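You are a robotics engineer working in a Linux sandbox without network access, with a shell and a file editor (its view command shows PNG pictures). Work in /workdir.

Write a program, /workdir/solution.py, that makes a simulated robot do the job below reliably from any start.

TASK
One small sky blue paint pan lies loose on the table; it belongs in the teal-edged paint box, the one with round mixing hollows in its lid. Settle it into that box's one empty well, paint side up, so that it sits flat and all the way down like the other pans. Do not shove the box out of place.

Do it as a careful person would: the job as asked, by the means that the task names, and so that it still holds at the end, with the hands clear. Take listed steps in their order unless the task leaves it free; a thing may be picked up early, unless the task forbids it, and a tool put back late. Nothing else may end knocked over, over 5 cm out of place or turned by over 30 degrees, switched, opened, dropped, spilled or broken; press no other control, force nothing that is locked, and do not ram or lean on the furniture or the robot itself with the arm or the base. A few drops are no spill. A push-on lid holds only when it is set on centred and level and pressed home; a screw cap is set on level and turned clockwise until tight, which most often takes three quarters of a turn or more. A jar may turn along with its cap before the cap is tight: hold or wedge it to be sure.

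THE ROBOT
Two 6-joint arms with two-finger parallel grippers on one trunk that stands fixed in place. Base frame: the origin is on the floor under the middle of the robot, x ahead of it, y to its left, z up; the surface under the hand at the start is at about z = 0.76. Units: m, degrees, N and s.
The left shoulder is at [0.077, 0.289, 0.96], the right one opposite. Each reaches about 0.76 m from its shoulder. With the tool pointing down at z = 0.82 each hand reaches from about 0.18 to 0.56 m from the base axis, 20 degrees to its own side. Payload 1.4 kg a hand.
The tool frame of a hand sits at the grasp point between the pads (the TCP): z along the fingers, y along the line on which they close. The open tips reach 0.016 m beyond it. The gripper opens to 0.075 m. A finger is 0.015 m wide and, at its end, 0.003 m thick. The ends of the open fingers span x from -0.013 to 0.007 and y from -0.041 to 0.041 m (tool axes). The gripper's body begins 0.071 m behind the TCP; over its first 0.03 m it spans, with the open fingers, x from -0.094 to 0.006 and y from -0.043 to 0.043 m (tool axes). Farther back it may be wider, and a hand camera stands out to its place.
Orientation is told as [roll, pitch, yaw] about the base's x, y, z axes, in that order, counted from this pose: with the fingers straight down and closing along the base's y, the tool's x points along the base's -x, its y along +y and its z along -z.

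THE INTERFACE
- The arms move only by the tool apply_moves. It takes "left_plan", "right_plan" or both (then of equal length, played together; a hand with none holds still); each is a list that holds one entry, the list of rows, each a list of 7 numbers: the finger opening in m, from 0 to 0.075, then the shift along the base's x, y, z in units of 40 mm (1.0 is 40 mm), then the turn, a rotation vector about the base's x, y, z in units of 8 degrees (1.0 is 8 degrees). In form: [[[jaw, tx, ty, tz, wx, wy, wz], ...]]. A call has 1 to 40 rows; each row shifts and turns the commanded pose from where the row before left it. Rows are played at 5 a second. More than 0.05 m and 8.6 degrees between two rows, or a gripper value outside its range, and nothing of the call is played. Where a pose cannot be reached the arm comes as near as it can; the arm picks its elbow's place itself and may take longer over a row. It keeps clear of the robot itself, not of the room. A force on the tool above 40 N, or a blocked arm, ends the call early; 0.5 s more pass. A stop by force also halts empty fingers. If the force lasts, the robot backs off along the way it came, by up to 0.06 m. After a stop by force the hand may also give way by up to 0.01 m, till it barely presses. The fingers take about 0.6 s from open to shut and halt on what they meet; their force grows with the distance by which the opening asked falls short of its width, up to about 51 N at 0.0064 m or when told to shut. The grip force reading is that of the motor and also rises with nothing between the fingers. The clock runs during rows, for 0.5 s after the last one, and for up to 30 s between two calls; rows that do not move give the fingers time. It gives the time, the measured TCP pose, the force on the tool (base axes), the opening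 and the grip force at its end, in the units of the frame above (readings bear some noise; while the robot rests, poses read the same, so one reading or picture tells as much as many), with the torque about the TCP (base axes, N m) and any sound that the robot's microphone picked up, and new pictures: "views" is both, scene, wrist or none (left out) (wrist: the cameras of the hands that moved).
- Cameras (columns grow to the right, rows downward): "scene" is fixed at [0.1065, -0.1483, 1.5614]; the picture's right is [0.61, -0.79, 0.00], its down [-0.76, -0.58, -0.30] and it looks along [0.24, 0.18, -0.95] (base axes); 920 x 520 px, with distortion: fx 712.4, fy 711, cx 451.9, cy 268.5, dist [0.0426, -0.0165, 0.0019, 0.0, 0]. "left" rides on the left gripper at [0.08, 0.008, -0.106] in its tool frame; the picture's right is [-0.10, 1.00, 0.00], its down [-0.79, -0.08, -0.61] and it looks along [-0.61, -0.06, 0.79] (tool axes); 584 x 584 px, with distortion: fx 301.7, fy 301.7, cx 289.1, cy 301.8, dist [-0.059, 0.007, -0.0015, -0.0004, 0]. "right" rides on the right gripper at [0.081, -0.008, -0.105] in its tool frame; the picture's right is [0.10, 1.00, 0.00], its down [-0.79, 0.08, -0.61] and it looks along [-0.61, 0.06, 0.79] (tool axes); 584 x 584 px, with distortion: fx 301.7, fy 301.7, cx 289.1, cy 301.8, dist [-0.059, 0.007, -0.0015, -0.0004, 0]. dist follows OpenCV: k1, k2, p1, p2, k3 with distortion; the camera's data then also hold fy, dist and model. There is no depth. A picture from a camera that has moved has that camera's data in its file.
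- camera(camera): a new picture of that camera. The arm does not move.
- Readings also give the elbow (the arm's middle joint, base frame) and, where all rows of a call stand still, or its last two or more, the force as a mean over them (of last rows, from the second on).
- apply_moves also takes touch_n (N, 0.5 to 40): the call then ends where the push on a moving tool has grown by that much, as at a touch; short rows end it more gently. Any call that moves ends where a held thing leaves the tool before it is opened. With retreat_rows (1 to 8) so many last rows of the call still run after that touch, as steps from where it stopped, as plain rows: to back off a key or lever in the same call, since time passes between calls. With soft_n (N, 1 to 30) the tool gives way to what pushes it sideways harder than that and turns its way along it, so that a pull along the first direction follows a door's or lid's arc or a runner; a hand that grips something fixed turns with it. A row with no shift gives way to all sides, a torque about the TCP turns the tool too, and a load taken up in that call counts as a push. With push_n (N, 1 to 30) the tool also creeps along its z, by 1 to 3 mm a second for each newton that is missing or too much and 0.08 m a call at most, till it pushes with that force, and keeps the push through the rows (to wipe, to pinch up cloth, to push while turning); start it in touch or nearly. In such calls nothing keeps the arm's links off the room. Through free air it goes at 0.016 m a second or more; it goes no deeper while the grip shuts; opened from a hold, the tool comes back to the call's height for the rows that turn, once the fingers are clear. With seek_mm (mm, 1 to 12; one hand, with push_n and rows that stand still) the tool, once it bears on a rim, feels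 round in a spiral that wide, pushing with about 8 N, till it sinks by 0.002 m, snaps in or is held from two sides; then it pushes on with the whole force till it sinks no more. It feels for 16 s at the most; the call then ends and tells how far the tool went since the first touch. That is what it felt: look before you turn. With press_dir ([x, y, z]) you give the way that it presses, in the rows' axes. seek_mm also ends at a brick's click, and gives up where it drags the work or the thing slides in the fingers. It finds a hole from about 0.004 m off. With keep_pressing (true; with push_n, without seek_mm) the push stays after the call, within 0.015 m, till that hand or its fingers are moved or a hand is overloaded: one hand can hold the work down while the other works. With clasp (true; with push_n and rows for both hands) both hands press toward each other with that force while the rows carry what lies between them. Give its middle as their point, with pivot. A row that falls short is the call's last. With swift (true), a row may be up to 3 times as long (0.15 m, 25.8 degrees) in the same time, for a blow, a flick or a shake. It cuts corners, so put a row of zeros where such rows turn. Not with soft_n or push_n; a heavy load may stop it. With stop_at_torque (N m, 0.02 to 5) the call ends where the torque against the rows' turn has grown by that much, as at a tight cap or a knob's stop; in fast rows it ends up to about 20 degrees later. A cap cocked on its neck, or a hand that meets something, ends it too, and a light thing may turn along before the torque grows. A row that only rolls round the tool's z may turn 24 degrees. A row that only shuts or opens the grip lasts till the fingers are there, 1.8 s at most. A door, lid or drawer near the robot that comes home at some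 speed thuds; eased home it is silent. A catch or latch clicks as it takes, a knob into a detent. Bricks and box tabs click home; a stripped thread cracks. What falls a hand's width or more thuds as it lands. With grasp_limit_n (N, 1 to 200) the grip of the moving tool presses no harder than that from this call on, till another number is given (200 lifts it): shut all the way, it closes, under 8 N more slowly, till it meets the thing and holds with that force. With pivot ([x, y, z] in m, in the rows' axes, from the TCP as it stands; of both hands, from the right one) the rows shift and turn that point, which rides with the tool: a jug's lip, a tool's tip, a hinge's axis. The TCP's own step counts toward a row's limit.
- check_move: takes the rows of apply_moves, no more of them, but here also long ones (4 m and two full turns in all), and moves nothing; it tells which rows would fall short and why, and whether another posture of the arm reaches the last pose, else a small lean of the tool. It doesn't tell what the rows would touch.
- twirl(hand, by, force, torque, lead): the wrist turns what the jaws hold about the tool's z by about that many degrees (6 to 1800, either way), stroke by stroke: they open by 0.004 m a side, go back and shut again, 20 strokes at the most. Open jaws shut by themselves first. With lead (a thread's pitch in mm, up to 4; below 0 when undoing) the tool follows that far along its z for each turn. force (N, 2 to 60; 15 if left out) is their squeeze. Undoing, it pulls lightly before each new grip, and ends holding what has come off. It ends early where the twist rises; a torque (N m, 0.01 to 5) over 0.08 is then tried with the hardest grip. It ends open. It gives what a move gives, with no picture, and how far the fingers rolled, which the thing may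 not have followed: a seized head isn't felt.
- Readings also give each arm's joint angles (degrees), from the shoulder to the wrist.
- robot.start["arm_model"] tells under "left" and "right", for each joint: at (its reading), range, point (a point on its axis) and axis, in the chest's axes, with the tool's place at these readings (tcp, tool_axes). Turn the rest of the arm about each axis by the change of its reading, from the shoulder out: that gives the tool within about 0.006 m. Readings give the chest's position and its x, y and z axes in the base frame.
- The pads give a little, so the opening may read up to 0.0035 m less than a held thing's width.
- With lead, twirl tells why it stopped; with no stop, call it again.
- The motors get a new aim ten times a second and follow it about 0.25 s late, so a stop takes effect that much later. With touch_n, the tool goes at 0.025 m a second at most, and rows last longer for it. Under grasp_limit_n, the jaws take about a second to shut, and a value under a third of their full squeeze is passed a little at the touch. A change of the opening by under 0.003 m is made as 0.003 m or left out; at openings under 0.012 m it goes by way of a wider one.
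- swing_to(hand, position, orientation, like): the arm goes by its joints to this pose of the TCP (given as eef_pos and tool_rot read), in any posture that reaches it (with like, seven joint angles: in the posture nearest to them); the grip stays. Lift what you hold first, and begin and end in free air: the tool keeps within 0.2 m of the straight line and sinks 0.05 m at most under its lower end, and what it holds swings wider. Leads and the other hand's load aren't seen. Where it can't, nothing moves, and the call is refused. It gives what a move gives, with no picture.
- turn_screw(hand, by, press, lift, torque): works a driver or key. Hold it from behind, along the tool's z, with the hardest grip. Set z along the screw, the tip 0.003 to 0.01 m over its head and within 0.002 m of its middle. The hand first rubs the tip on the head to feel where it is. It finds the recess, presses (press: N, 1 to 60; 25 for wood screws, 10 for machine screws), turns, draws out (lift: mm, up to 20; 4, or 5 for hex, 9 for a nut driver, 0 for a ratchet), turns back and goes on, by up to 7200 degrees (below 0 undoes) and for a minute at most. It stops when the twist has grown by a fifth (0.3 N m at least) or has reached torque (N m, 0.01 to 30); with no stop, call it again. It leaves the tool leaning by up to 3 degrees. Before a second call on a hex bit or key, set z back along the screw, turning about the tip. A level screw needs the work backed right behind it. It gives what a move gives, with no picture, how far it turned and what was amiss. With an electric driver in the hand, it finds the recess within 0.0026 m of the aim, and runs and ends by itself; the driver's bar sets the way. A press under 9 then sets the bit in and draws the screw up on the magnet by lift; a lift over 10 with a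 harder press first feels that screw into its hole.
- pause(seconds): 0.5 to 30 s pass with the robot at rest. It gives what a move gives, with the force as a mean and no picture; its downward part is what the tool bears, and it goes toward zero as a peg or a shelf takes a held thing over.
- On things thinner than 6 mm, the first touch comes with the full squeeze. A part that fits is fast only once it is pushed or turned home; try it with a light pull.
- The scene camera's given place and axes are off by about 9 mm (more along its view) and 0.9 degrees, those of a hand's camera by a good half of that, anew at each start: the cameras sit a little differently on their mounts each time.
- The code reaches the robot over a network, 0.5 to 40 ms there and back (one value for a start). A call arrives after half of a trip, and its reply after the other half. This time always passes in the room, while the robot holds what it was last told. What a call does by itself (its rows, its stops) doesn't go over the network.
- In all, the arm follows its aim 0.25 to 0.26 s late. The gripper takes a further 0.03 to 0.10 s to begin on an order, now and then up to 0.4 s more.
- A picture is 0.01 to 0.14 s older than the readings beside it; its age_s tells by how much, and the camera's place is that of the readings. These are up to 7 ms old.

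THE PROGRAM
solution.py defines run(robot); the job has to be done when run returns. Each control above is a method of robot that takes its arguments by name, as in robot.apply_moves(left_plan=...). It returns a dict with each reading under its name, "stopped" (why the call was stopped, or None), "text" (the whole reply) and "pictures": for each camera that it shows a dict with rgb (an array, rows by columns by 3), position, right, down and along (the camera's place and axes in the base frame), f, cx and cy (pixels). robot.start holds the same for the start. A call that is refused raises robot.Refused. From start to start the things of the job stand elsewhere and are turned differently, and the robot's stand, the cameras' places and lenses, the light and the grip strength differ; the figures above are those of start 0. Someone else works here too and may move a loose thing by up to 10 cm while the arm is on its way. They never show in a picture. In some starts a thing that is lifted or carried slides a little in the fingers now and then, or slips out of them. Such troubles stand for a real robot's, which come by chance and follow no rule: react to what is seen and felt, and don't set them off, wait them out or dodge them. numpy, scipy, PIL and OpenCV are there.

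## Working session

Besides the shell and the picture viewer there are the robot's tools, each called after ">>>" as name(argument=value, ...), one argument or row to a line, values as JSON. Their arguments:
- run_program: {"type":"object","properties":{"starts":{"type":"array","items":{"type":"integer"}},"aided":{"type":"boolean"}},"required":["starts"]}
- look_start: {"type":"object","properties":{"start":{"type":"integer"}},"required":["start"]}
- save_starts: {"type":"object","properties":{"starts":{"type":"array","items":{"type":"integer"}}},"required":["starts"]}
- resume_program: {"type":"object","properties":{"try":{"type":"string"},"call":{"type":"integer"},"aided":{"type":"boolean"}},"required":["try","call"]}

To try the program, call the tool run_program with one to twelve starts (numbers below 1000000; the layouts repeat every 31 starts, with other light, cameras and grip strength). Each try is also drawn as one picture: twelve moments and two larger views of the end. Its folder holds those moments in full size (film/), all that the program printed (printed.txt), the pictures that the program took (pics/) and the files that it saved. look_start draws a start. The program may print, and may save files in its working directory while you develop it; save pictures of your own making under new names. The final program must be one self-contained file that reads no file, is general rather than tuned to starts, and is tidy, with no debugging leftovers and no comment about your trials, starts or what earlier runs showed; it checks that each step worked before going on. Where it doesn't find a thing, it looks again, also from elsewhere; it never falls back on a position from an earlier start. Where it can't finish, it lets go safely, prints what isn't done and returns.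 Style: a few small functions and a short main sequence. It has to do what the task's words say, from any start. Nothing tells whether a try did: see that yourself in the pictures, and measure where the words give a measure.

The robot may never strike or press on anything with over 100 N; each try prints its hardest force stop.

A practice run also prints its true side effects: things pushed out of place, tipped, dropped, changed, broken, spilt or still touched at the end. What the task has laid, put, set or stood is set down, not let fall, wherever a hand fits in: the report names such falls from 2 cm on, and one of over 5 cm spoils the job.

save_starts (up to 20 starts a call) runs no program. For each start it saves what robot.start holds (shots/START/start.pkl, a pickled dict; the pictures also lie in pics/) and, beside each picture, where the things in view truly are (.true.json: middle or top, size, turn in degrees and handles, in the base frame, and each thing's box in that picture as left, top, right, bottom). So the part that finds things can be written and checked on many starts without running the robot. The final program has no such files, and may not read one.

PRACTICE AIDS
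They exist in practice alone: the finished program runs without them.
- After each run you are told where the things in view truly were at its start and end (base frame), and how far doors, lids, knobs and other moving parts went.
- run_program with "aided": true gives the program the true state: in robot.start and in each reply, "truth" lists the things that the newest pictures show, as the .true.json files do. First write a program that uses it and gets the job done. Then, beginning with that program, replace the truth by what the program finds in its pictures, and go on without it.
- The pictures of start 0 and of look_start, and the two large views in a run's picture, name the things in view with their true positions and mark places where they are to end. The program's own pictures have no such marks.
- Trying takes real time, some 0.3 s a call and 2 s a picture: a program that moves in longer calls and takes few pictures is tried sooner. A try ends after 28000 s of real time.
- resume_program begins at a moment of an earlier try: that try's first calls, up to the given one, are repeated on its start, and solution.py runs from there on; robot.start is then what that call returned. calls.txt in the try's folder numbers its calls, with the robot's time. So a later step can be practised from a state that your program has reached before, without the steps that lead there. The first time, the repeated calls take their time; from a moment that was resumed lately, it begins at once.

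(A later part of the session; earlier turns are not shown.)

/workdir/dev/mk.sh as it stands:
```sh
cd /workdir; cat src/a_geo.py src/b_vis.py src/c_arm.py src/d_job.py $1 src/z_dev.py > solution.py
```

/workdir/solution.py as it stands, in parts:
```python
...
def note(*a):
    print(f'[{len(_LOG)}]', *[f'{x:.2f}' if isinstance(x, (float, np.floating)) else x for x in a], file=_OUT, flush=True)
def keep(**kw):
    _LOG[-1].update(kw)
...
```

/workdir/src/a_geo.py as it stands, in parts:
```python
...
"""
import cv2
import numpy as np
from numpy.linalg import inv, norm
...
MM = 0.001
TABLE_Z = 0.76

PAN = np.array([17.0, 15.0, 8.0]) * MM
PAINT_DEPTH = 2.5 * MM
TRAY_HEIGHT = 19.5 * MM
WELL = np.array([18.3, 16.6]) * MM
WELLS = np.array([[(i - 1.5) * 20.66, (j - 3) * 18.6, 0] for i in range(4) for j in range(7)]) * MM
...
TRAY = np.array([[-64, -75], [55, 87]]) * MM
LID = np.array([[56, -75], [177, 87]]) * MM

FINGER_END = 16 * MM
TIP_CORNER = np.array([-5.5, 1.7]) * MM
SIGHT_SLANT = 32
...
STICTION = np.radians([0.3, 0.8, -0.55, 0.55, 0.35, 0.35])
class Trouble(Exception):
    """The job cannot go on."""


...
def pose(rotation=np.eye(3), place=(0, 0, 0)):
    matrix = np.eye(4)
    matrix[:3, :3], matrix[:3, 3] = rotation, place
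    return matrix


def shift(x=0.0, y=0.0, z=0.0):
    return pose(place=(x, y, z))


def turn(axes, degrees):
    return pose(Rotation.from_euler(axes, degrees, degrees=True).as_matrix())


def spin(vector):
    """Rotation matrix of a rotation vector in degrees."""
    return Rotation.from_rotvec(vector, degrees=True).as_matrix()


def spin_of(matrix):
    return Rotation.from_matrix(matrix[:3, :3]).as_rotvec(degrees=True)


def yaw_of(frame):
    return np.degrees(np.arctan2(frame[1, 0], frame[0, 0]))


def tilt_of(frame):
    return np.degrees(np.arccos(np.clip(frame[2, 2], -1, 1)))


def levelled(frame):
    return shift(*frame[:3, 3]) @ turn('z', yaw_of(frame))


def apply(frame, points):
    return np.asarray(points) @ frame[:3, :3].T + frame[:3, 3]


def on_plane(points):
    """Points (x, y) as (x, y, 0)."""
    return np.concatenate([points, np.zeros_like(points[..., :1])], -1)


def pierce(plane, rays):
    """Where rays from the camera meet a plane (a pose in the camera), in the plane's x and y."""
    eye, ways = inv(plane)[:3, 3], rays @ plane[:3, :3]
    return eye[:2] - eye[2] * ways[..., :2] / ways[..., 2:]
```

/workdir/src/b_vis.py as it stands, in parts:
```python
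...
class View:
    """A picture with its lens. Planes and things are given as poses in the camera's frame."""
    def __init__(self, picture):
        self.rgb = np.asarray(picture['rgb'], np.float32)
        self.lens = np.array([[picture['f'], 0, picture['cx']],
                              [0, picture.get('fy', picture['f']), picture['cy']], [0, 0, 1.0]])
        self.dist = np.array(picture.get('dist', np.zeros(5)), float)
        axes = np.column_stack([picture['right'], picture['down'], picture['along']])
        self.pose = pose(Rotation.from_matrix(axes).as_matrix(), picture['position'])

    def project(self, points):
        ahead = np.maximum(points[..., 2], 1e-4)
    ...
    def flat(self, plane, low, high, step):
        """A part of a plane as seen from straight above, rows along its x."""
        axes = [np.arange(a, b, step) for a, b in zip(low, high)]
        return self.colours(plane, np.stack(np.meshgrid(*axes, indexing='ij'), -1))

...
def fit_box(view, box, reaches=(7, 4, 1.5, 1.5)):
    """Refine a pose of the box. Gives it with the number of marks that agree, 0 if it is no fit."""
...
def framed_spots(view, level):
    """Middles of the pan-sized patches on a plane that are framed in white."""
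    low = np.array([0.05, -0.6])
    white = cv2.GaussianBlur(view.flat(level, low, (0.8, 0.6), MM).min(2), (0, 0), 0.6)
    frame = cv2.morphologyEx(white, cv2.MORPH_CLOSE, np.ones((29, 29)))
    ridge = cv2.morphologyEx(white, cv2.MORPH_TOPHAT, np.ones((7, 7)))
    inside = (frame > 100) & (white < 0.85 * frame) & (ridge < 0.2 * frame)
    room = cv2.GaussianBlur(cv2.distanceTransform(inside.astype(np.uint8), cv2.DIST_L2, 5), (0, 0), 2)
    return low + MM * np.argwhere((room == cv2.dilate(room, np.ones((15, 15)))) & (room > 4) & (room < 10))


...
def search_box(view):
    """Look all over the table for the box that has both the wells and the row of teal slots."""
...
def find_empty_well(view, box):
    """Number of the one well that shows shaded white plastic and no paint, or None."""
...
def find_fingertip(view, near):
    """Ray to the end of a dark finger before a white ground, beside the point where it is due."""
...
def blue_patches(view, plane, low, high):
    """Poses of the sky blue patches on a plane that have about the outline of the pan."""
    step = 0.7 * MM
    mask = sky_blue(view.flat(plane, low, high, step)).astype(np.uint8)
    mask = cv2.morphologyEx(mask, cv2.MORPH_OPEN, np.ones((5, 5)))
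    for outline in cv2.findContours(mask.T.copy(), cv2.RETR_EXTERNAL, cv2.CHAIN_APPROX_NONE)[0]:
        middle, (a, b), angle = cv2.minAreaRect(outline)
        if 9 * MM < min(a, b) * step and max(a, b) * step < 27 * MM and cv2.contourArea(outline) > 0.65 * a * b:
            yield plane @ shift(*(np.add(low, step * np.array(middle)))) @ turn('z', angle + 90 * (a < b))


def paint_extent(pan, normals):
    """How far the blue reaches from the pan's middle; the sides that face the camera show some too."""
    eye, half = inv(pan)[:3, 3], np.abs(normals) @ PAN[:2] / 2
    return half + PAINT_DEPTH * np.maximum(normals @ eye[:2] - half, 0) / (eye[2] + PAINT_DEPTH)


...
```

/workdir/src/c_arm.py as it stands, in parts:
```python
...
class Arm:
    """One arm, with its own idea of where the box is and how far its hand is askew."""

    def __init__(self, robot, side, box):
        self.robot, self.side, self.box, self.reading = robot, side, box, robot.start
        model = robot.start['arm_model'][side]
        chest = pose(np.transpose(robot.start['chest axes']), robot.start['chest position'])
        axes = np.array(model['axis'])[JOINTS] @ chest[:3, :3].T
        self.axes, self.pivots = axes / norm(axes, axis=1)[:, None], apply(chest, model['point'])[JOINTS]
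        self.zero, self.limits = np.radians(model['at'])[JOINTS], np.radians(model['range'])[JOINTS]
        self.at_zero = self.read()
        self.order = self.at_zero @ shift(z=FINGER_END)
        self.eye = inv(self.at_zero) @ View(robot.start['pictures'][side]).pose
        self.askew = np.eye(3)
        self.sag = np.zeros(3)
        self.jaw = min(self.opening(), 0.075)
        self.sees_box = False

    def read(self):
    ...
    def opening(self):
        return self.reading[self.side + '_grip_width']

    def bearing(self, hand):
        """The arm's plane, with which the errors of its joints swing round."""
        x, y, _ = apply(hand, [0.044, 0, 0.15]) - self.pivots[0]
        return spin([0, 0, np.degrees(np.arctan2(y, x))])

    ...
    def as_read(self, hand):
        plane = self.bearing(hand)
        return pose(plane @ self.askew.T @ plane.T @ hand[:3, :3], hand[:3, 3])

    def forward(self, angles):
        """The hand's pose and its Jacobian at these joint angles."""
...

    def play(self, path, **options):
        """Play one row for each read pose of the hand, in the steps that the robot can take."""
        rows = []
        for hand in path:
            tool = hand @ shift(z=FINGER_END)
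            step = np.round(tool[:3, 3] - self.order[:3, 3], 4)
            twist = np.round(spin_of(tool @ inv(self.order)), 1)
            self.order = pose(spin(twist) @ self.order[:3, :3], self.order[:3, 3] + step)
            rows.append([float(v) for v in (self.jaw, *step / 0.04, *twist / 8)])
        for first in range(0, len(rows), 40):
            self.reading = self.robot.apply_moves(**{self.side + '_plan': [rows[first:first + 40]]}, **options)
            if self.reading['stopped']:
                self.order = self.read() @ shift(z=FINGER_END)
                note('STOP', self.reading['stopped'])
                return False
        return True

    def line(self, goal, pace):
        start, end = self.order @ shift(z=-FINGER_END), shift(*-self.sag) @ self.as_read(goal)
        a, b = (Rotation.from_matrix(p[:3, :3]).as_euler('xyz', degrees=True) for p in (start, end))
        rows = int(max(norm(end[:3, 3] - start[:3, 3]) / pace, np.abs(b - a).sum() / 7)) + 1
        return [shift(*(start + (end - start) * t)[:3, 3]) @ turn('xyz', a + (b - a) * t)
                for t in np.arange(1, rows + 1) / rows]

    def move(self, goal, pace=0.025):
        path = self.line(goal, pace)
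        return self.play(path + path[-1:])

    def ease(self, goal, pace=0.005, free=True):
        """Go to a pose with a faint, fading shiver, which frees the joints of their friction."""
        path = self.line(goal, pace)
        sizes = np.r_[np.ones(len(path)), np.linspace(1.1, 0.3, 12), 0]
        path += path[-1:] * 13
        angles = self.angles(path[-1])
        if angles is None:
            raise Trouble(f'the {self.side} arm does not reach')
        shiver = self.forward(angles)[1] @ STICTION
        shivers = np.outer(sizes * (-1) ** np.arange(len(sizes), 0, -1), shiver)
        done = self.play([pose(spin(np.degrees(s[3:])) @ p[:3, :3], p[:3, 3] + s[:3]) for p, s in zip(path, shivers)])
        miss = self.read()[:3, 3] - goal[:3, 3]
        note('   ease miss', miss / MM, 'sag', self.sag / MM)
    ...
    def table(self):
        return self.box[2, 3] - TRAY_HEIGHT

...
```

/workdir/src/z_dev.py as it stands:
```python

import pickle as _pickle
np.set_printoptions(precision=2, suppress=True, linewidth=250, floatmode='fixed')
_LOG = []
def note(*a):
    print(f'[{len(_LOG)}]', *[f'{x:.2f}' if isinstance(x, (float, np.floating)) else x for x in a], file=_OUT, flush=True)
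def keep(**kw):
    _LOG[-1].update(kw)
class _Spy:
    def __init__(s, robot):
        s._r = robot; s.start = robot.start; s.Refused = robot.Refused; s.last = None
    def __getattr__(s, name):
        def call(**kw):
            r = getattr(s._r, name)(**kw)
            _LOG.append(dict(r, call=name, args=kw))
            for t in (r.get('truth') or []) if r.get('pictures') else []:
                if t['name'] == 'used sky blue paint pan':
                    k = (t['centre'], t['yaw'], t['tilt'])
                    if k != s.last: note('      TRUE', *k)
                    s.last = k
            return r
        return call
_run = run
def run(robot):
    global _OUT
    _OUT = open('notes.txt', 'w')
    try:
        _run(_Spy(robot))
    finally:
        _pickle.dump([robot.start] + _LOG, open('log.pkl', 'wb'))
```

```bash
cd /workdir && python3 - <<'E'
a=open('src/a_geo.py').read()
a=a.replace("PAN = np.array([17.0, 15.0, 8.0]) * MM\nPAINT_DEPTH = 2.5 * MM","PAN = np.array([17.3, 15.3, 8.0]) * MM\nPAN_IN_PADS = PAN - (0, 0.6 * MM, 0)\nPAINT_SIDE, PAINT_BEVEL = 2.1 * MM, 0.6 * MM")
a=a.replace("FINGER_END = 16 * MM","""SPARE_PLACE = np.array([-10, 135]) * MM
STAND = np.array([[-0.3, -0.45, 0], [0.185, 0.45, 0.86]])

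FINGER_END = 16 * MM
HULL = np.array([[x, y, 18] for x in (-7, 14) for y in (-19, -12, 12, 19)]
                + [[x, y, 87] for x in (-6, 94) for y in (-43, 43)] + [[-95, 0, 105]]) * MM""")
a=a.replace('"""The job cannot go on."""','"""A step has not worked."""')
a+='''

def outside(block, points):
    """How far the nearest point lies outside a block that is given by two corners."""
    return np.maximum(block[0] - points, points - block[1]).max(-1).min()
'''
open('src/a_geo.py','w').write(a)

b=open('src/b_vis.py').read()
i=b.index('def paint_extent')
b=b[:i]+'''def paint_extent(pan, size, normals):
    """How far the blue reaches from the pan's middle; the sides that face the camera show some too."""
    eye, half = inv(pan)[:3, 3], np.abs(normals) @ size[:2] / 2
    slant = (normals @ eye[:2] - half) / eye[2]
    return half + slant * np.where(slant > 0, PAINT_SIDE, PAINT_BEVEL)


def paint_edge(view, pan, size, reach):
    """Rays to points on the four edges of the paint, and the outward normals there."""
    normals = np.repeat([[1, 0], [0, 1], [-1, 0], [0, -1]], 7, 0)
    along = normals @ [[0, 1], [-1, 0]] * np.tile(np.linspace(-0.25, 0.25, 7), 4)[:, None]
    due = normals * paint_extent(pan, size, normals)[:, None] + along * size[:2]
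    colours = view.colours(pan, due[:, None] + normals[:, None] * np.linspace(-reach, reach, 31)[:, None])
    blue = colours[..., 2] - colours[..., 0]
    inner, outer = blue[:, :4].mean(1, keepdims=True), blue[:, -4:].mean(1, keepdims=True)
    share = np.clip(0.5 + 3 * ((blue - outer) / np.maximum(inner - outer, 1) - 0.5), 0, 1)
    points = due + normals * (share.mean(1, keepdims=True) - 0.5) * 31 / 15 * reach
    clear = (inner - outer > np.maximum(35, 0.4 * inner)).ravel()
    return apply(pan, on_plane(points[clear])), normals[clear]


def fit_pan(view, guess, held=False):
    """Refine a pose of the pan from the outline of its paint. Gives it with the misfit.

    The fingers hide the width of a held pan, so its distance and roll are left as guessed."""
    size = PAN_IN_PADS if held else PAN
    doubt = np.array([0.02, 0.002, 0, 0, 3, 2] if held else [0.02, 0.02, 0.02, 2, 2, 30])

    def moved(x):
        return guess @ pose(spin(x[3:] * doubt[3:]), x[:3] * doubt[:3])

    def gaps(x):
        return (pierce(moved(x), rays) * normals).sum(1) - paint_extent(moved(x), size, normals)

    x = np.zeros(6)
    for reach in (3.0, 2.0, 1.5, 1.5):
        rays, normals = paint_edge(view, moved(x), size, reach * MM)
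        if len(rays) < 16:
            return guess, np.inf
        x = least_squares(lambda x: np.r_[gaps(x) / (0.25 * MM), x], x, loss='soft_l1').x
    return moved(x), np.abs(gaps(x)).mean()


def in_other_well(view, pan, well):
    """Whether a patch of paint is one of the pans that belong where they are."""
    if view.box is not None and outside(TRAY, pierce(view.box, pan[:3, 3])) < 0:
        return norm(np.delete(WELLS[:, :2], well, 0) - pierce(view.box, pan[:3, 3]), axis=1).min() < 3 * MM
    level = inv(view.pose) @ shift(z=TABLE_Z + TRAY_HEIGHT)
    return (norm(framed_spots(view, level) - pierce(level, pan[:3, 3]), axis=1) < 0.03).sum() >= 3


def spot_pan(view, table, well):
    """Pose of the loose pan in the base frame, or None."""
    level = inv(view.pose) @ shift(z=table + PAN[2])
    fits = [fit_pan(view, patch @ turn('z', angle)) for patch in blue_patches(view, level, *WORK_AREA)
            if not in_other_well(view, patch, well) for angle in (0, 90)]
    pan, misfit = min(fits, key=lambda fit: fit[1], default=(None, np.inf))
    note('   fits', [(np.round((view.pose @ p)[:3, 3] / MM, 1), round(m / MM, 2)) for p, m in fits])
    return levelled(view.pose @ pan) if misfit < 0.5 * MM else None
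'''
b=b.replace("picture['position'])\n","picture['position'])\n        self.box = None\n")
b=b.replace("""    low = np.array([0.05, -0.6])
    white = cv2.GaussianBlur(view.flat(level, low, (0.8, 0.6), MM).min(2), (0, 0), 0.6)""","""    white = cv2.GaussianBlur(view.flat(level, *WORK_AREA, MM).min(2), (0, 0), 0.6)""").replace("return low + MM * np.argwhere","return WORK_AREA[0] + MM * np.argwhere")
b=b.replace(" @ turn('z', angle + 90 * (a < b))"," @ turn('z', angle)")
open('src/b_vis.py','w').write(b)
a=open('src/a_geo.py').read()
a=a.replace("TABLE_Z = 0.76\n","TABLE_Z = 0.76\nWORK_AREA = np.array([[0.1, -0.6], [0.8, 0.6]])\n")
open('src/a_geo.py','w').write(a)

c=open('src/c_arm.py').read()
i=c.index('    def play(')
c=c[:i]+'''    def play(self, path, **options):
        """Play one row for each read pose of the hand, in the steps that the robot can take."""
        rows = []
        for hand in path:
            tool = hand @ shift(z=FINGER_END)
            step = np.round(tool[:3, 3] - self.order[:3, 3], 4)
            twist = np.round(spin_of(tool @ inv(self.order)), 1)
            self.order = pose(spin(twist) @ self.order[:3, :3], self.order[:3, 3] + step)
            rows.append([float(v) for v in (self.jaw, *step / 0.04, *twist / 8)])
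        for first in range(0, len(rows), 40):
            self.reading = self.robot.apply_moves(**{self.side + '_plan': [rows[first:first + 40]]}, **options)
            if self.reading['stopped']:
                self.order = self.read() @ shift(z=FINGER_END)
                raise Trouble(f'the {self.side} arm was stopped: {self.reading["stopped"]}')

    def rest(self, rows, **options):
        self.play([self.order @ shift(z=-FINGER_END)] * rows, **options)

    def line(self, goal, pace):
        start, end = self.order @ shift(z=-FINGER_END), shift(*-self.sag) @ self.as_read(goal)
        a, b = (Rotation.from_matrix(p[:3, :3]).as_euler('xyz', degrees=True) for p in (start, end))
        rows = int(max(norm(end[:3, 3] - start[:3, 3]) / pace, np.abs(b - a).sum() / 7)) + 1
        return [shift(*(start + (end - start) * t)[:3, 3]) @ turn('xyz', a + (b - a) * t)
                for t in np.arange(1, rows + 1) / rows]

    def move(self, goal, pace=0.025):
        path = self.line(goal, pace)
        self.play(path + path[-1:])

    def rise(self, height, pace=0.015):
        """Go straight up till the fingertips are at least this far over the table."""
        lack = self.table() + height - self.hand()[2, 3]
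        if lack > 0:
            self.move(shift(z=lack) @ self.hand(), pace)

    def ease(self, goal, pace=0.005, in_touch=False):
        """Go to a pose with a faint, fading shiver, which frees the joints of their friction."""
        path = self.line(goal, pace)
        sizes = np.r_[np.ones(len(path)), np.linspace(1.1, 0.3, 12), 0]
        path += path[-1:] * 13
        angles = self.angles(path[-1])
        if angles is None:
            raise Trouble(f'the {self.side} arm does not reach')
        shivers = np.outer(sizes * (-1) ** np.arange(len(sizes), 0, -1), self.forward(angles)[1] @ STICTION)
        self.play([pose(spin(np.degrees(s[3:])) @ p[:3, :3], p[:3, 3] + s[:3]) for p, s in zip(path, shivers)])
        note('   ease miss', (self.hand() - goal)[:3, 3] / MM, spin_of(self.hand() @ inv(goal)), 'sag', self.sag / MM)
        if not in_touch:
            self.sag = np.clip(self.sag + 0.3 * (self.hand() - goal)[:3, 3], -4 * MM, 4 * MM)

    def touch_down(self, goal):
        """Lower the hand to a pose and on, till something holds it up against a light push."""
        for depth in np.arange(3, 16, 2.5) * MM:
            self.ease(shift(z=-depth) @ goal, 2 * MM, in_touch=True)
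            if self.hand()[2, 3] > goal[2, 3] - depth + 1.8 * MM:
                return
        raise Trouble('the hand has met nothing where it should')

    def set_jaw(self, opening):
        self.jaw = opening
        self.rest(3, grasp_limit_n=20)

    def table(self):
        return self.box[2, 3] - TRAY_HEIGHT

    def look(self):
        """Take a picture; if it shows the box, correct the idea of the hand and the box by it."""
        self.rest(1, views='wrist')
        view = View(self.reading['pictures'][self.side])
        view.pose = self.hand() @ self.eye
        box, marks = fit_box(view, inv(view.pose) @ self.box)
        if marks < 33:
            box, marks = max((box, marks), search_box(view), key=lambda fit: fit[1])
        if marks >= 22:
            read, plane = self.read(), self.bearing(self.read())
            if abs(yaw_of(inv(self.box) @ read @ self.eye @ box)) > 14:
                self.box = levelled(view.pose @ box)
            self.askew = plane.T @ (self.box @ inv(read @ self.eye @ box))[:3, :3] @ plane
            view.pose, view.box = self.hand() @ self.eye, box
            self.box = view.pose @ box
        note('look', self.side, marks, 'hand', self.hand()[:3, 3] / MM, spin_of(self.hand()), 'box', self.box[:3, 3] / MM, 'askew', spin_of(self.askew))
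        keep(cam=view.pose, box=view.box, eye=self.eye.copy(), held=self.held)
        return view
'''
c=c.replace("        self.sees_box = False\n","        self.knows_fingertips = False\n        self.held = None\n")
open('src/c_arm.py','w').write(c)
E
cat > src/d_job.py <<'E'


# ---------------------------------------------------------------- looking about

def park(arm):
    arm.rise(0.1)
    arm.move(shift(0.27, 0.33 * np.sign(arm.pivots[0, 1]), TABLE_Z + 0.19))


def survey(robot, arms):
    """Pictures of the whole table: from above with the arms aside, then from the hands."""
    for arm in arms:
        park(arm)
    yield View(robot.camera(camera='scene')['pictures']['scene'])
    for arm in arms:
        for x, y in ((0.26, 0.25), (0.26, 0.05), (0.4, 0.05), (0.42, 0.25)):
            arm.move(shift(x, y * np.sign(arm.pivots[0, 1]), TABLE_Z + 0.14))
            yield arm.look()
        park(arm)


def find_box(robot, arms):
    first = [View(picture) for _, picture in sorted(robot.start['pictures'].items(), reverse=True)]
    for view in chain(first, survey(robot, arms)):
        box, marks = search_box(view)
        if marks >= 22:
            box = levelled(view.pose @ box)
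            return shift(z=TABLE_Z + TRAY_HEIGHT - box[2, 3]) @ box
    raise Trouble('the paint box was not found')


def box_views(arm):
    """Pictures of the whole tray from several sides."""
    for x, y, z in ((30, 0, 110), (30, 0, 70), (15, 30, 55), (15, -30, 55), (0, 0, 70)):
        arm.move(shift(x * MM, y * MM, z * MM) @ shift(*arm.box[:3, 3]))
        yield arm.look()


def find_well(arm):
    """Number of the empty well, once two pictures agree on it."""
    votes = []
    for view in box_views(arm):
        well = None if view.box is None else find_empty_well(view, view.box)
        note('well', well)
        well = 12
        if well is not None and well in votes:
            return well
        votes.append(well)
    raise Trouble('the empty well was not found')


def find_pan(robot, arms, well):
    """Look from the hand that was last at work, then from above and all round."""
    arms[0].rise(0.07)
    for view in chain([arms[0].look()], survey(robot, arms)):
        pan = spot_pan(view, TABLE_Z, well)
        if pan is not None:
            return pan
    raise Trouble('the loose pan was not found')


def face_lid(arm, distance):
    """Hold the fingertips between the camera and the lid."""
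    lid = shift(*apply(arm.box, on_plane(LID.mean(0) - (10 * MM, 0))))
    toward = yaw_of(arm.bearing(lid))
    back = shift(*spin([0, -SIGHT_SLANT, 0]) @ [0, 0, distance])
    poses = [lid @ turn('yz', (-lean, toward if lean else 0)) @ back for lean in (0, 10, 20, 30)]
    arm.move(next((p for p in poses if arm.leeway(p) > 3), poses[-1]))


def camera_place(arm, view):
    """Where the camera sits on the hand, if the picture shows both fingertips."""
    half = arm.opening() / 2 + TIP_CORNER[1]
    rays = [find_fingertip(view, inv(arm.eye) @ shift(TIP_CORNER[0], y)) for y in (-half, half)]
    if any(ray is None for ray in rays):
        return None
    a, b = np.array(rays) @ arm.eye[:3, :3].T
    (s, t), misfit = np.linalg.lstsq(np.column_stack([-a, b]), [0, 2 * half, 0], rcond=None)[:2]
    note('eye', ((TIP_CORNER[0], 0, 0) - (s * a + t * b) / 2) / MM, np.sqrt(misfit) / MM)
    return (TIP_CORNER[0], 0, 0) - (s * a + t * b) / 2 if np.sqrt(misfit) < 2.5 * MM else None


def learn_fingertips(arm):
    """Find the camera's place on the hand from two pictures of the fingertips that agree."""
    face_lid(arm, 0.14)
    arm.look()
    places = []
    for distance, arm.jaw in ((0.06, 0.06), (0.05, 0.07), (0.055, 0.05), (0.045, 0.064), (0.07, 0.045)):
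        face_lid(arm, distance)
        place = camera_place(arm, arm.look())
        if place is None:
            continue
        places.append(place)
        alike = [p for p in places if norm(p - place) < 1.5 * MM]
        if len(alike) >= 2:
            change = np.mean(alike, 0) - arm.eye[:3, 3]
            arm.eye, arm.box = shift(*change) @ arm.eye, shift(*arm.hand()[:3, :3] @ change) @ arm.box
            arm.knows_fingertips = True
            return
    raise Trouble('the fingertips could not be made out')


# ---------------------------------------------------------------- handling the pan

def best_grip(arm, pan):
    """The cost and the pose of the best hand around the pan, with the fingertips on its ground."""
    paint_box = np.array([[*TRAY[0], -0.1], [*LID[1], 0.02]])
    grips = [(np.inf, None)]
    for lean, yaw in product((0, 15, 30), (0, 90, 180, 270)):
        hand = pan @ shift(z=-PAN[2]) @ turn('yz', (-lean, yaw))
        leeway = arm.leeway(hand)
        room = min(outside(paint_box, apply(inv(arm.box) @ hand, HULL)), outside(STAND, apply(hand, HULL)))
        cost = (lean + 12 * bool(yaw % 180) + max(10 - leeway, 0) + 8 * np.clip(4 - room / MM, 0, 12)
                + abs(yaw_of(hand) - yaw_of(arm.hand())) / 30)
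        grips.append((cost if leeway > 2 else np.inf, hand))
    return min(grips, key=lambda grip: grip[0])


def sight_pan(arm, well):
    pan = spot_pan(arm.look(), arm.table(), well)
    if pan is None:
        raise Trouble('the pan is not where it was seen')
    note('pan', pan[:3, 3] / MM, yaw_of(pan), 'in hand', (inv(arm.hand()) @ pan)[:3, 3] / MM, spin_of(inv(arm.hand()) @ pan))
    return pan


def hover(arm, pan, well):
    """Home in on the pan till the hand stands over it. Gives the pose for the grip."""
    height = 0.07
    for _ in range(8):
        grip = best_grip(arm, pan)[1]
        if grip is None:
            raise Trouble('the pan is out of reach')
        arm.move(shift(z=height) @ grip)
        if height < 0.07:
            arm.ease(shift(z=height) @ grip)
        was, pan = pan, sight_pan(arm, well)
        off = norm((pan - was)[:2, 3])
        if height < 0.07 and off < 3 * MM:
            return shift(*(pan - was)[:3, 3]) @ grip
        height = 0.07 if off > 0.04 else 0.03
        arm.rise(height - 0.02)
    raise Trouble('the hand does not come to rest over the pan')


def pick_up(arm, pan, well):
    """Feel for the ground with the open fingertips, then take the pan by its upper half."""
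    arm.jaw = 25 * MM
    arm.rise(0.06)
    grip = hover(arm, pan, well)
    arm.touch_down(grip)
    ground = arm.hand()[2, 3]
    pan = sight_pan(arm, well)
    if norm((pan - grip)[:2, 3]) > 6 * MM:
        raise Trouble('the pan is not between the fingers')
    arm.ease(pose(grip[:3, :3], (*pan[:2, 3], ground + (4 if tilt_of(grip) < 5 else 1) * MM)), 2 * MM)
    sight_pan(arm, well)
    arm.set_jaw(0.0)
    note('grip', arm.opening() / MM, arm.reading[arm.side + '_grip_force'])
    if not PAN[1] - 4 * MM < arm.opening() < PAN[0] + 2 * MM:
        raise Trouble('the fingers have missed the pan')
    held = inv(arm.hand()) @ pan
    arm.held = held if held[0, 0] > 0 else held @ turn('z', 180)
    note('held', arm.held[:3, 3] / MM, spin_of(arm.held))
    arm.move(shift(z=max(arm.box[2, 3] - ground, 0) + 15 * MM) @ arm.hand(), 0.008)


def fits_well(held):
    """Whether the pan is held square, across its short side."""
    return abs(yaw_of(held)) < 15 and tilt_of(held) < 9


def let_go(arm):
    """Open the fingers just enough and draw them up."""
    arm.set_jaw(arm.opening() + 5 * MM)
    arm.held = None
    arm.ease(shift(z=15 * MM) @ arm.hand(), 2 * MM)


def lay_aside(arm):
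    """Set the pan down square beside the box, where either hand can take it."""
    place = arm.box @ shift(*SPARE_PLACE, PAN[2] - TRAY_HEIGHT)
    hand = max((place @ turn('z', yaw) @ inv(arm.held) for yaw in (0, 180)), key=arm.leeway)
    arm.move(shift(z=35 * MM) @ hand, 0.015)
    arm.touch_down(shift(z=4 * MM) @ hand)
    arm.ease(arm.hand(), in_touch=True)
    let_go(arm)


def over_well(arm, well, offset):
    """The hand's pose that brings the pan's bottom to an offset from the well's mouth."""
    return arm.box @ shift(*WELLS[well] + offset) @ shift(z=PAN[2]) @ inv(arm.held)


def watch(arm, well):
    """See how the pan sits in the fingers. Gives the pose of its bottom from the well's mouth."""
    view = arm.look()
    pan, misfit = fit_pan(view, inv(arm.eye) @ arm.held, held=True)
    if view.box is None or misfit > 0.4 * MM:
        raise Trouble('the held pan and the box could not both be made out')
    arm.held = arm.eye @ pan
    off = shift(*-WELLS[well]) @ inv(view.box) @ pan @ shift(z=-PAN[2])
    note('  held', arm.held[:3, 3] / MM, spin_of(arm.held), misfit / MM, 'OFF', off[:3, 3] / MM, spin_of(off), arm.opening() / MM)
    return off


def gauge(arm, well):
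    """Rest the pan on the wall beside the well, which shows how far it is from the camera."""
    wall = np.array([0, WELL[1] / 2, 0])
    arm.move(over_well(arm, well, wall + (0, 0, 14 * MM)), 0.015)
    watch(arm, well)
    arm.ease(over_well(arm, well, wall + (0, 0, 4 * MM)))
    watch(arm, well)
    arm.touch_down(over_well(arm, well, wall))
    error = watch(arm, well)[2, 3]
    sight = (arm.held - arm.eye)[:3, 3]
    arm.held = shift(*sight * -error / sight[2]) @ arm.held
    arm.ease(over_well(arm, well, wall + (0, 0, 2 * MM)))


def insert(arm, well):
    gauge(arm, well)
    for _ in range(3):
        for _ in range(6):
            arm.ease(over_well(arm, well, (0, 0, 2 * MM)), 2 * MM)
            off = watch(arm, well)
            if np.abs(off[:2, 3]).max() < 0.4 * MM and abs(yaw_of(off)) < 1.5:
                break
        arm.touch_down(over_well(arm, well, (0, 0, 0)))
        if watch(arm, well)[2, 3] < -2 * MM:
            arm.ease(shift(z=0.7 * MM) @ arm.hand(), in_touch=True)
            watch(arm, well)
            let_go(arm)
            return
        arm.ease(shift(z=2 * MM) @ arm.hand())
    raise Trouble('the pan does not go into the well')


def sits_home(arm, well):
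    arm.jaw = 0.05
    for x, z in ((0, 15), (50, 20), (-30, 15)):
        arm.move(arm.box @ shift(*WELLS[well]) @ shift(x * MM, 0, z * MM))
        view = arm.look()
        box = inv(view.pose) @ arm.box
        pan, misfit = fit_pan(view, box @ shift(*WELLS[well]))
        off = shift(*-WELLS[well]) @ inv(box) @ pan
        note('seat', off[:3, 3] / MM, spin_of(off), misfit / MM, (pierce(box, pan[:3, 3]) - WELLS[well, :2]) / MM)
    return True


def back_off(arm):
    """Leave whatever went wrong with an empty hand that is clear of everything."""
    if arm.held is not None and arm.opening() > 5 * MM:
        arm.rise(0.04)
        lay_aside(arm)
    arm.held = None
    arm.rise(0.06)


def take_turn(arms, arm):
    """Give one arm the room over the table; it then stands first in the list."""
    arms.sort(key=lambda other: other is not arm)
    park(arms[1])
    if not arm.knows_fingertips:
        learn_fingertips(arm)


def run(robot):
    arms = [Arm(robot, side) for side in ('right', 'left')]
    box = arms[0].box = arms[1].box = find_box(robot, arms)
    setter = min(arms, key=lambda arm: norm(arm.pivots[0] - box[:3, 3]))
    take_turn(arms, setter)
    well = find_well(setter)
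    for _ in range(8):
        try:
            pan = find_pan(robot, arms, well)
            arm = min(arms, key=lambda arm: best_grip(arm, pan)[0] + 15 * (arm is not setter))
            note('CHOICE', arm.side, [(a.side, best_grip(a, pan)[0]) for a in arms])
            take_turn(arms, arm)
            pick_up(arm, pan, well)
            if arm is not setter or not fits_well(arm.held):
                lay_aside(arm)
                continue
            insert(arm, well)
            if sits_home(arm, well):
                break
        except Trouble as trouble:
            note('TROUBLE', trouble)
            back_off(arms[0])
    arms[0].rise(0.12)
E
python3 - <<'E'
a=open('/workdir/src/a_geo.py').read()
a=a.replace('import cv2\n','from itertools import chain, product\n\nimport cv2\n')
open('/workdir/src/a_geo.py','w').write(a)
c=open('/workdir/src/c_arm.py').read()
c=c.replace("""    def __init__(self, robot, side, box):
        self.robot, self.side, self.box, self.reading = robot, side, box, robot.start""","""    def __init__(self, robot, side):
        self.robot, self.side, self.reading, self.box = robot, side, robot.start, None""")
c=c.replace("return self.box[2, 3] - TRAY_HEIGHT","return TABLE_Z if self.box is None else self.box[2, 3] - TRAY_HEIGHT")
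c=c.replace("""        box, marks = fit_box(view, inv(view.pose) @ self.box)
""","""        if self.box is None:
            return view
        box, marks = fit_box(view, inv(view.pose) @ self.box)
""")
open('/workdir/src/c_arm.py','w').write(c)
E
bash dev/mk.sh; cat > dev/t2.py <<'E'
import sys,pickle,glob,json,time
sys.path.insert(0,'/workdir')
from solution import *
import solution as S
S.note=lambda *a:None
for s in range(40):
    st=pickle.load(open(f'shots/{s}/start.pkl','rb'))
    T={};vis={}
    for c in ['scene','left','right']:
        for t in json.load(open(f'shots/{s}/pics/000_{c}.true.json'))['things']:
            T[t['name']]=t
            if t['name']=='used sky blue paint pan': vis[c]='box' in t
    t=T['used sky blue paint pan'];o=f'{s:2d} {t["centre"][:2]}'
    for c in ['scene','left','right']:
        p=spot_pan(View(st['pictures'][c]),TABLE_Z,12)
        o+=f' | {c[0]} {int(vis.get(c,0))} '+('none' if p is None else f'{np.round((p[:3,3]-t["centre"])/MM).astype(int)} {(yaw_of(p)-t["yaw"])%180-90:.0f}')
    print(o,flush=True)
E
time python3 dev/t2.py
```

```text
 0 [0.366, -0.015] | s 1 [  4  -2 -13] -1 | l 1 [  0 -13   8] -4 | r 1 [22  6  9] -6
 1 [0.422, 0.191] | s 1 [-22   8 -13] -2 | l 1 [-6 -6  8] 1 | r 1 [-12 -28   5] -3
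 2 [0.436, -0.034] | s 1 [-10  -3  53] 90 | l 1 [-11  -3   3] -3 | r 1 [-14  16   5] 86
 3 [0.432, 0.098] | s 1 [ 9 19 22] -0 | l 1 [ 1  0 -9] -1 | r 0 none
 4 [0.434, -0.035] | s 1 [ 12 -13  -9] 1 | l 1 [ -8 -10  15] 0 | r 1 [11  9  9] 2
 5 [0.449, 0.148] | s 1 [ 5 14 50] 0 | l 1 [-18 -23  -9] 2 | r 1 [-16  16  22] 2
 6 [0.292, -0.024] | s 1 [-2  5  5] -1 | l 1 [-3 -9  9] 3 | r 1 [-16   5  -8] 7
 7 [0.329, 0.124] | s 1 [ -9 -21  42] -85 | l 1 [-4 10 10] -1 | r 1 [  5 -12 -10] -2
 8 [0.418, -0.008] | s 1 [ -2 -14  59] -88 | l 1 [  7 -18   8] 1 | r 1 [-1  4  9] 0
 9 [0.476, 0.165] | s 1 [17 -2 12] 1 | l 1 [ 2 -1 -9] 1 | r 1 [-29  16  20] 9
10 [0.308, 0.062] | s 1 [ 9  3 28] 0 | l 1 [  9 -10   7] 3 | r 1 [-16  -4   9] 2
11 [0.339, 0.156] | s 1 [-18  -6  79] 89 | l 1 [-10 -10   7] -1 | r 1 [ 2 13 13] 1
12 [0.264, -0.065] | s 1 [ 5 -3 35] 1 | l 1 [-1 19  6] 0 | r 1 [28  5  3] -1
13 [0.335, 0.198] | s 1 [-5  1  7] 0 | l 1 [-15   3  26] -0 | r 1 [-10 -33   5] 90
14 [0.503, -0.014] | s 1 [ 9 12 -7] 0 | l 1 [-18  22  12] 6 | r 1 [19  2 -7] -1
15 [0.254, -0.034] | s 1 [-4 -3 22] -1 | l 1 [-4 -5 43] 84 | r 1 [-11 -12  -2] 2
16 [0.408, 0.198] | s 1 [15 21 33] 1 | l 1 [-18   4   2] -3 | r 1 [ 0  6 -6] -2
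17 [0.352, 0.033] | s 1 [-12   3   5] 1 | l 1 [-12   3  10] 2 | r 1 [-7 18 22] -0
18 [0.476, 0.145] | s 1 [ 1 12 13] 2 | l 1 [-34  -8  29] 86 | r 1 [-5 10 13] 2
19 [0.244, 0.153] | s 1 [-2 -1 21] 1 | l 1 [ 6  4 29] 90 | r 1 [8 0 7] -3
20 [0.35, -0.022] | s 1 [  3   7 -16] 0 | l 1 [  7 -13   4] 2 | r 1 [8 8 2] 0
21 [0.403, -0.011] | s 1 [12 14 15] 1 | l 1 none | r 1 [-21  -5  21] 1
22 [0.334, 0.033] | s 1 [ -7   0 -30] -1 | l 1 [ 11 -17  10] 2 | r 1 [ 6 -6 -6] -1
23 [0.473, 0.064] | s 1 [12 13 -6] 2 | l 1 [-25  46  27] 85 | r 1 [ 26  16 -11] 87
24 [0.231, 0.191] | s 1 [-19  -4  14] 0 | l 1 [ 3 -2  4] -1 | r 1 [-12  -1  40] 89
25 [0.479, 0.116] | s 1 [22 30  4] -1 | l 1 [-17  -9  -4] 3 | r 1 [-7 18  7] 1
26 [0.321, 0.212] | s 1 [-1 12 16] -0 | l 1 [-20   1  13] -0 | r 1 [  2 -30 -16] -3
27 [0.346, 0.126] | s 1 [-6 12  9] -0 | l 1 [-25  21  18] 2 | r 1 [11 18  9] -0
28 [0.281, 0.085] | s 1 [ -8 -10  19] -1 | l 1 [-23  13  32] -0 | r 1 [-2  2 14] 2
29 [0.411, 0.15] | s 1 [-8  7  1] 1 | l 1 [  0 -19   4] 2 | r 1 [-2  1 -4] 2
30 [0.393, 0.194] | s 1 [ -5 -12  45] -89 | l 1 [ -8 -18  21] -88 | r 1 [-10   8   2] 1
31 [0.366, -0.015] | s 1 [-5 -7 40] -2 | l 1 [ -4 -11  14] -3 | r 1 [ 22 -10  31] -7
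32 [0.422, 0.191] | s 1 [3 6 3] -1 | l 1 [-4 -2 27] -85 | r 1 [ -1 -21   5] -3
33 [0.436, -0.034] | s 1 [ -2  -8 -12] -1 | l 1 [-18   1   1] -4 | r 1 [-11   5   9] -88
34 [0.432, 0.098] | s 1 [-2  2 -4] -2 | l 1 [-7  2 -4] -1 | r 1 [17  1 -4] -3
35 [0.434, -0.035] | s 1 [ 4 22 47] -86 | l 1 none | r 0 none
36 [0.449, 0.148] | s 1 [ -4 -19  -8] 2 | l 1 [-17 -23 -11] 4 | r 1 [ 7 47  6] 86
37 [0.292, -0.024] | s 1 [  3   2 -32] -0 | l 1 [ -8 -17  19] 3 | r 1 [-27  -2  -1] 6
38 [0.329, 0.124] | s 1 [10 11  0] -1 | l 1 [-19   6  14] -2 | r 1 [  2 -11  -6] -3
39 [0.418, -0.008] | s 1 [ 0  9 -8] 1 | l 1 [ 75 -70 -55] -1 | r 1 [ 2  2 12] 1
real	0m30.622s
user	0m29.067s
sys	0m4.646s
```

```bash
cd /workdir && python3 - <<'E'
d=open('src/d_job.py').read()
d=d.replace("""        if pan is not None:
            return pan
    raise Trouble('the loose""","""        if pan is not None:
            return slide(pan, view.pose, TABLE_Z + PAN[2] - pan[2, 3])
    raise Trouble('the loose""")
d=d.replace("""    error = watch(arm, well)[2, 3]
    sight = (arm.held - arm.eye)[:3, 3]
    arm.held = shift(*sight * -error / sight[2]) @ arm.held
""","""    error = watch(arm, well)[2, 3]
    arm.held = slide(arm.held, arm.eye, -error)
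""")
open('src/d_job.py','w').write(d)
a=open('src/a_geo.py').read()
a+='''

def slide(thing, camera, rise):
    """Move a thing along the camera's line of sight, so far that it rises by this much."""
    sight = (thing - camera)[:3, 3]
    return shift(*sight * rise / sight[2]) @ thing
'''
open('src/a_geo.py','w').write(a)
E
bash dev/mk.sh; python3 -c "import solution"
```

```text
(no output)
```

>>> run_program(
  starts=[6,22],
  aided=true,
)

```text
start 6: the program ran to its end; ended at 1043 s after 436 calls; force stops 0; side effects: none; picture: runs/011_start6/film.png
truly, at the start (base frame, m): used sky blue paint pan middle [0.292, -0.024, 0.764], turned 60.0 degrees; sky blue well of the used paint box top [0.296, -0.149, 0.771], turned -90.0 degrees; used scarlet paint pan middle [0.316, -0.223, 0.775], turned -90.0 degrees; used violet paint pan middle [0.316, -0.242, 0.775], turned -90.0 degrees; used coral paint pan middle [0.337, -0.223, 0.775], turned -90.0 degrees; used apricot paint pan middle [0.337, -0.242, 0.775], turned -90.0 degrees; used cobalt paint pan middle [0.296, -0.223, 0.775], turned -90.0 degrees; used deep green paint pan middle [0.296, -0.242, 0.775], turned -90.0 degrees; used brick red paint pan middle [0.316, -0.205, 0.775], turned -90.0 degrees; used ochre paint pan middle [0.337, -0.205, 0.775], turned -90.0 degrees; used mint green paint pan middle [0.296, -0.205, 0.775], turned -90.0 degrees; used slate paint pan middle [0.275, -0.223, 0.775], turned -90.0 degrees; used crimson paint pan middle [0.316, -0.186, 0.775], turned -90.0 degrees; used black paint pan middle [0.275, -0.242, 0.775], turned -90.0 degrees; used orange paint pan middle [0.337, -0.186, 0.775], turned -90.0 degrees; used turquoise paint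 pan middle [0.296, -0.186, 0.775], turned -90.0 degrees
truly, at the end (base frame, m): used sky blue paint pan middle [0.296, -0.149, 0.775], turned 90.0 degrees; sky blue well of the used paint box top [0.296, -0.149, 0.771], turned -90.0 degrees; used sap green paint pan middle [0.275, -0.149, 0.775], turned -90.0 degrees; used umber paint pan middle [0.275, -0.167, 0.775], turned -90.0 degrees; used sienna paint pan middle [0.275, -0.13, 0.775], turned -90.0 degrees; used indigo paint pan middle [0.296, -0.167, 0.775], turned -90.0 degrees; used olive paint pan middle [0.275, -0.186, 0.775], turned -90.0 degrees; used teal paint pan middle [0.296, -0.13, 0.775], turned -90.0 degrees; used turquoise paint pan middle [0.296, -0.186, 0.775], turned -90.0 degrees; used vermilion paint pan middle [0.316, -0.149, 0.775], turned -90.0 degrees; used magenta paint pan middle [0.316, -0.167, 0.775], turned -90.0 degrees; used sepia paint pan middle [0.275, -0.204, 0.775], turned -90.0 degrees; used rose red paint pan middle [0.316, -0.13, 0.775], turned -90.0 degrees; used paint box middle [0.3, -0.18, 0.771], turned -90.0 degrees; used mint green paint pan middle [0.296, -0.204, 0.775], turned -90.0 degrees; used crimson paint pan middle [0.316, -0.186, 0.775], turned -90.0 degrees
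truly, parts that move: used paint box lid turns from 0 (shut) to 185 (open) degrees: 183.9 at the start, 183.9 to 183.9 on the way, 183.9 at the end

start 22: the program ran to its end; ended at 340 s after 134 calls; force stops 0; side effects: none; picture: runs/011_start22/film.png
truly, at the start (base frame, m): used sky blue paint pan middle [0.334, 0.033, 0.764], turned 94.0 degrees; sky blue well of the used paint box top [0.296, -0.099, 0.771], turned -90.0 degrees; used apricot paint pan middle [0.337, -0.192, 0.775], turned -90.0 degrees; used violet paint pan middle [0.316, -0.192, 0.775], turned -90.0 degrees; used coral paint pan middle [0.337, -0.173, 0.775], turned -90.0 degrees; used scarlet paint pan middle [0.316, -0.173, 0.775], turned -90.0 degrees; used deep green paint pan middle [0.296, -0.192, 0.775], turned -90.0 degrees; used ochre paint pan middle [0.337, -0.155, 0.775], turned -90.0 degrees; used cobalt paint pan middle [0.296, -0.173, 0.775], turned -90.0 degrees; used brick red paint pan middle [0.316, -0.155, 0.775], turned -90.0 degrees; used mint green paint pan middle [0.296, -0.155, 0.775], turned -90.0 degrees; used black paint pan middle [0.275, -0.192, 0.775], turned -90.0 degrees; used orange paint pan middle [0.337, -0.136, 0.775], turned -90.0 degrees; used crimson paint pan middle [0.316, -0.136, 0.775], turned -90.0 degrees; used slate paint pan middle [0.275, -0.173, 0.775], turned -90.0 degrees; used turquoise paint pan middle [0.296, -0.136, 0.775], turned -90.0 degrees
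truly, at the end (base frame, m): used sky blue paint pan middle [0.303, -0.029, 0.764], turned 95.0 degrees; sky blue well of the used paint box top [0.296, -0.099, 0.771], turned -90.0 degrees; used teal paint pan middle [0.296, -0.08, 0.775], turned -90.0 degrees; used rose red paint pan middle [0.316, -0.08, 0.775], turned -90.0 degrees; used sienna paint pan middle [0.275, -0.08, 0.775], turned -90.0 degrees; used sand paint pan middle [0.337, -0.08, 0.775], turned -90.0 degrees; used vermilion paint pan middle [0.316, -0.099, 0.775], turned -90.0 degrees; used sap green paint pan middle [0.275, -0.099, 0.775], turned -90.0 degrees; used deep yellow paint pan middle [0.337, -0.099, 0.775], turned -90.0 degrees; used indigo paint pan middle [0.296, -0.118, 0.775], turned -90.0 degrees; used magenta paint pan middle [0.316, -0.118, 0.775], turned -90.0 degrees; used umber paint pan middle [0.275, -0.118, 0.775], turned -90.0 degrees; used lemon yellow paint pan middle [0.337, -0.118, 0.775], turned -90.0 degrees; used paint box middle [0.3, -0.13, 0.771], turned -90.0 degrees; used turquoise paint pan middle [0.296, -0.136, 0.775], turned -90.0 degrees; used crimson paint pan middle [0.316, -0.136, 0.775], turned -90.0 degrees
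truly, parts that move: used paint box lid turns from 0 (shut) to 185 (open) degrees: 183.9 at the start, 183.9 to 183.9 on the way, 183.9 at the end
```

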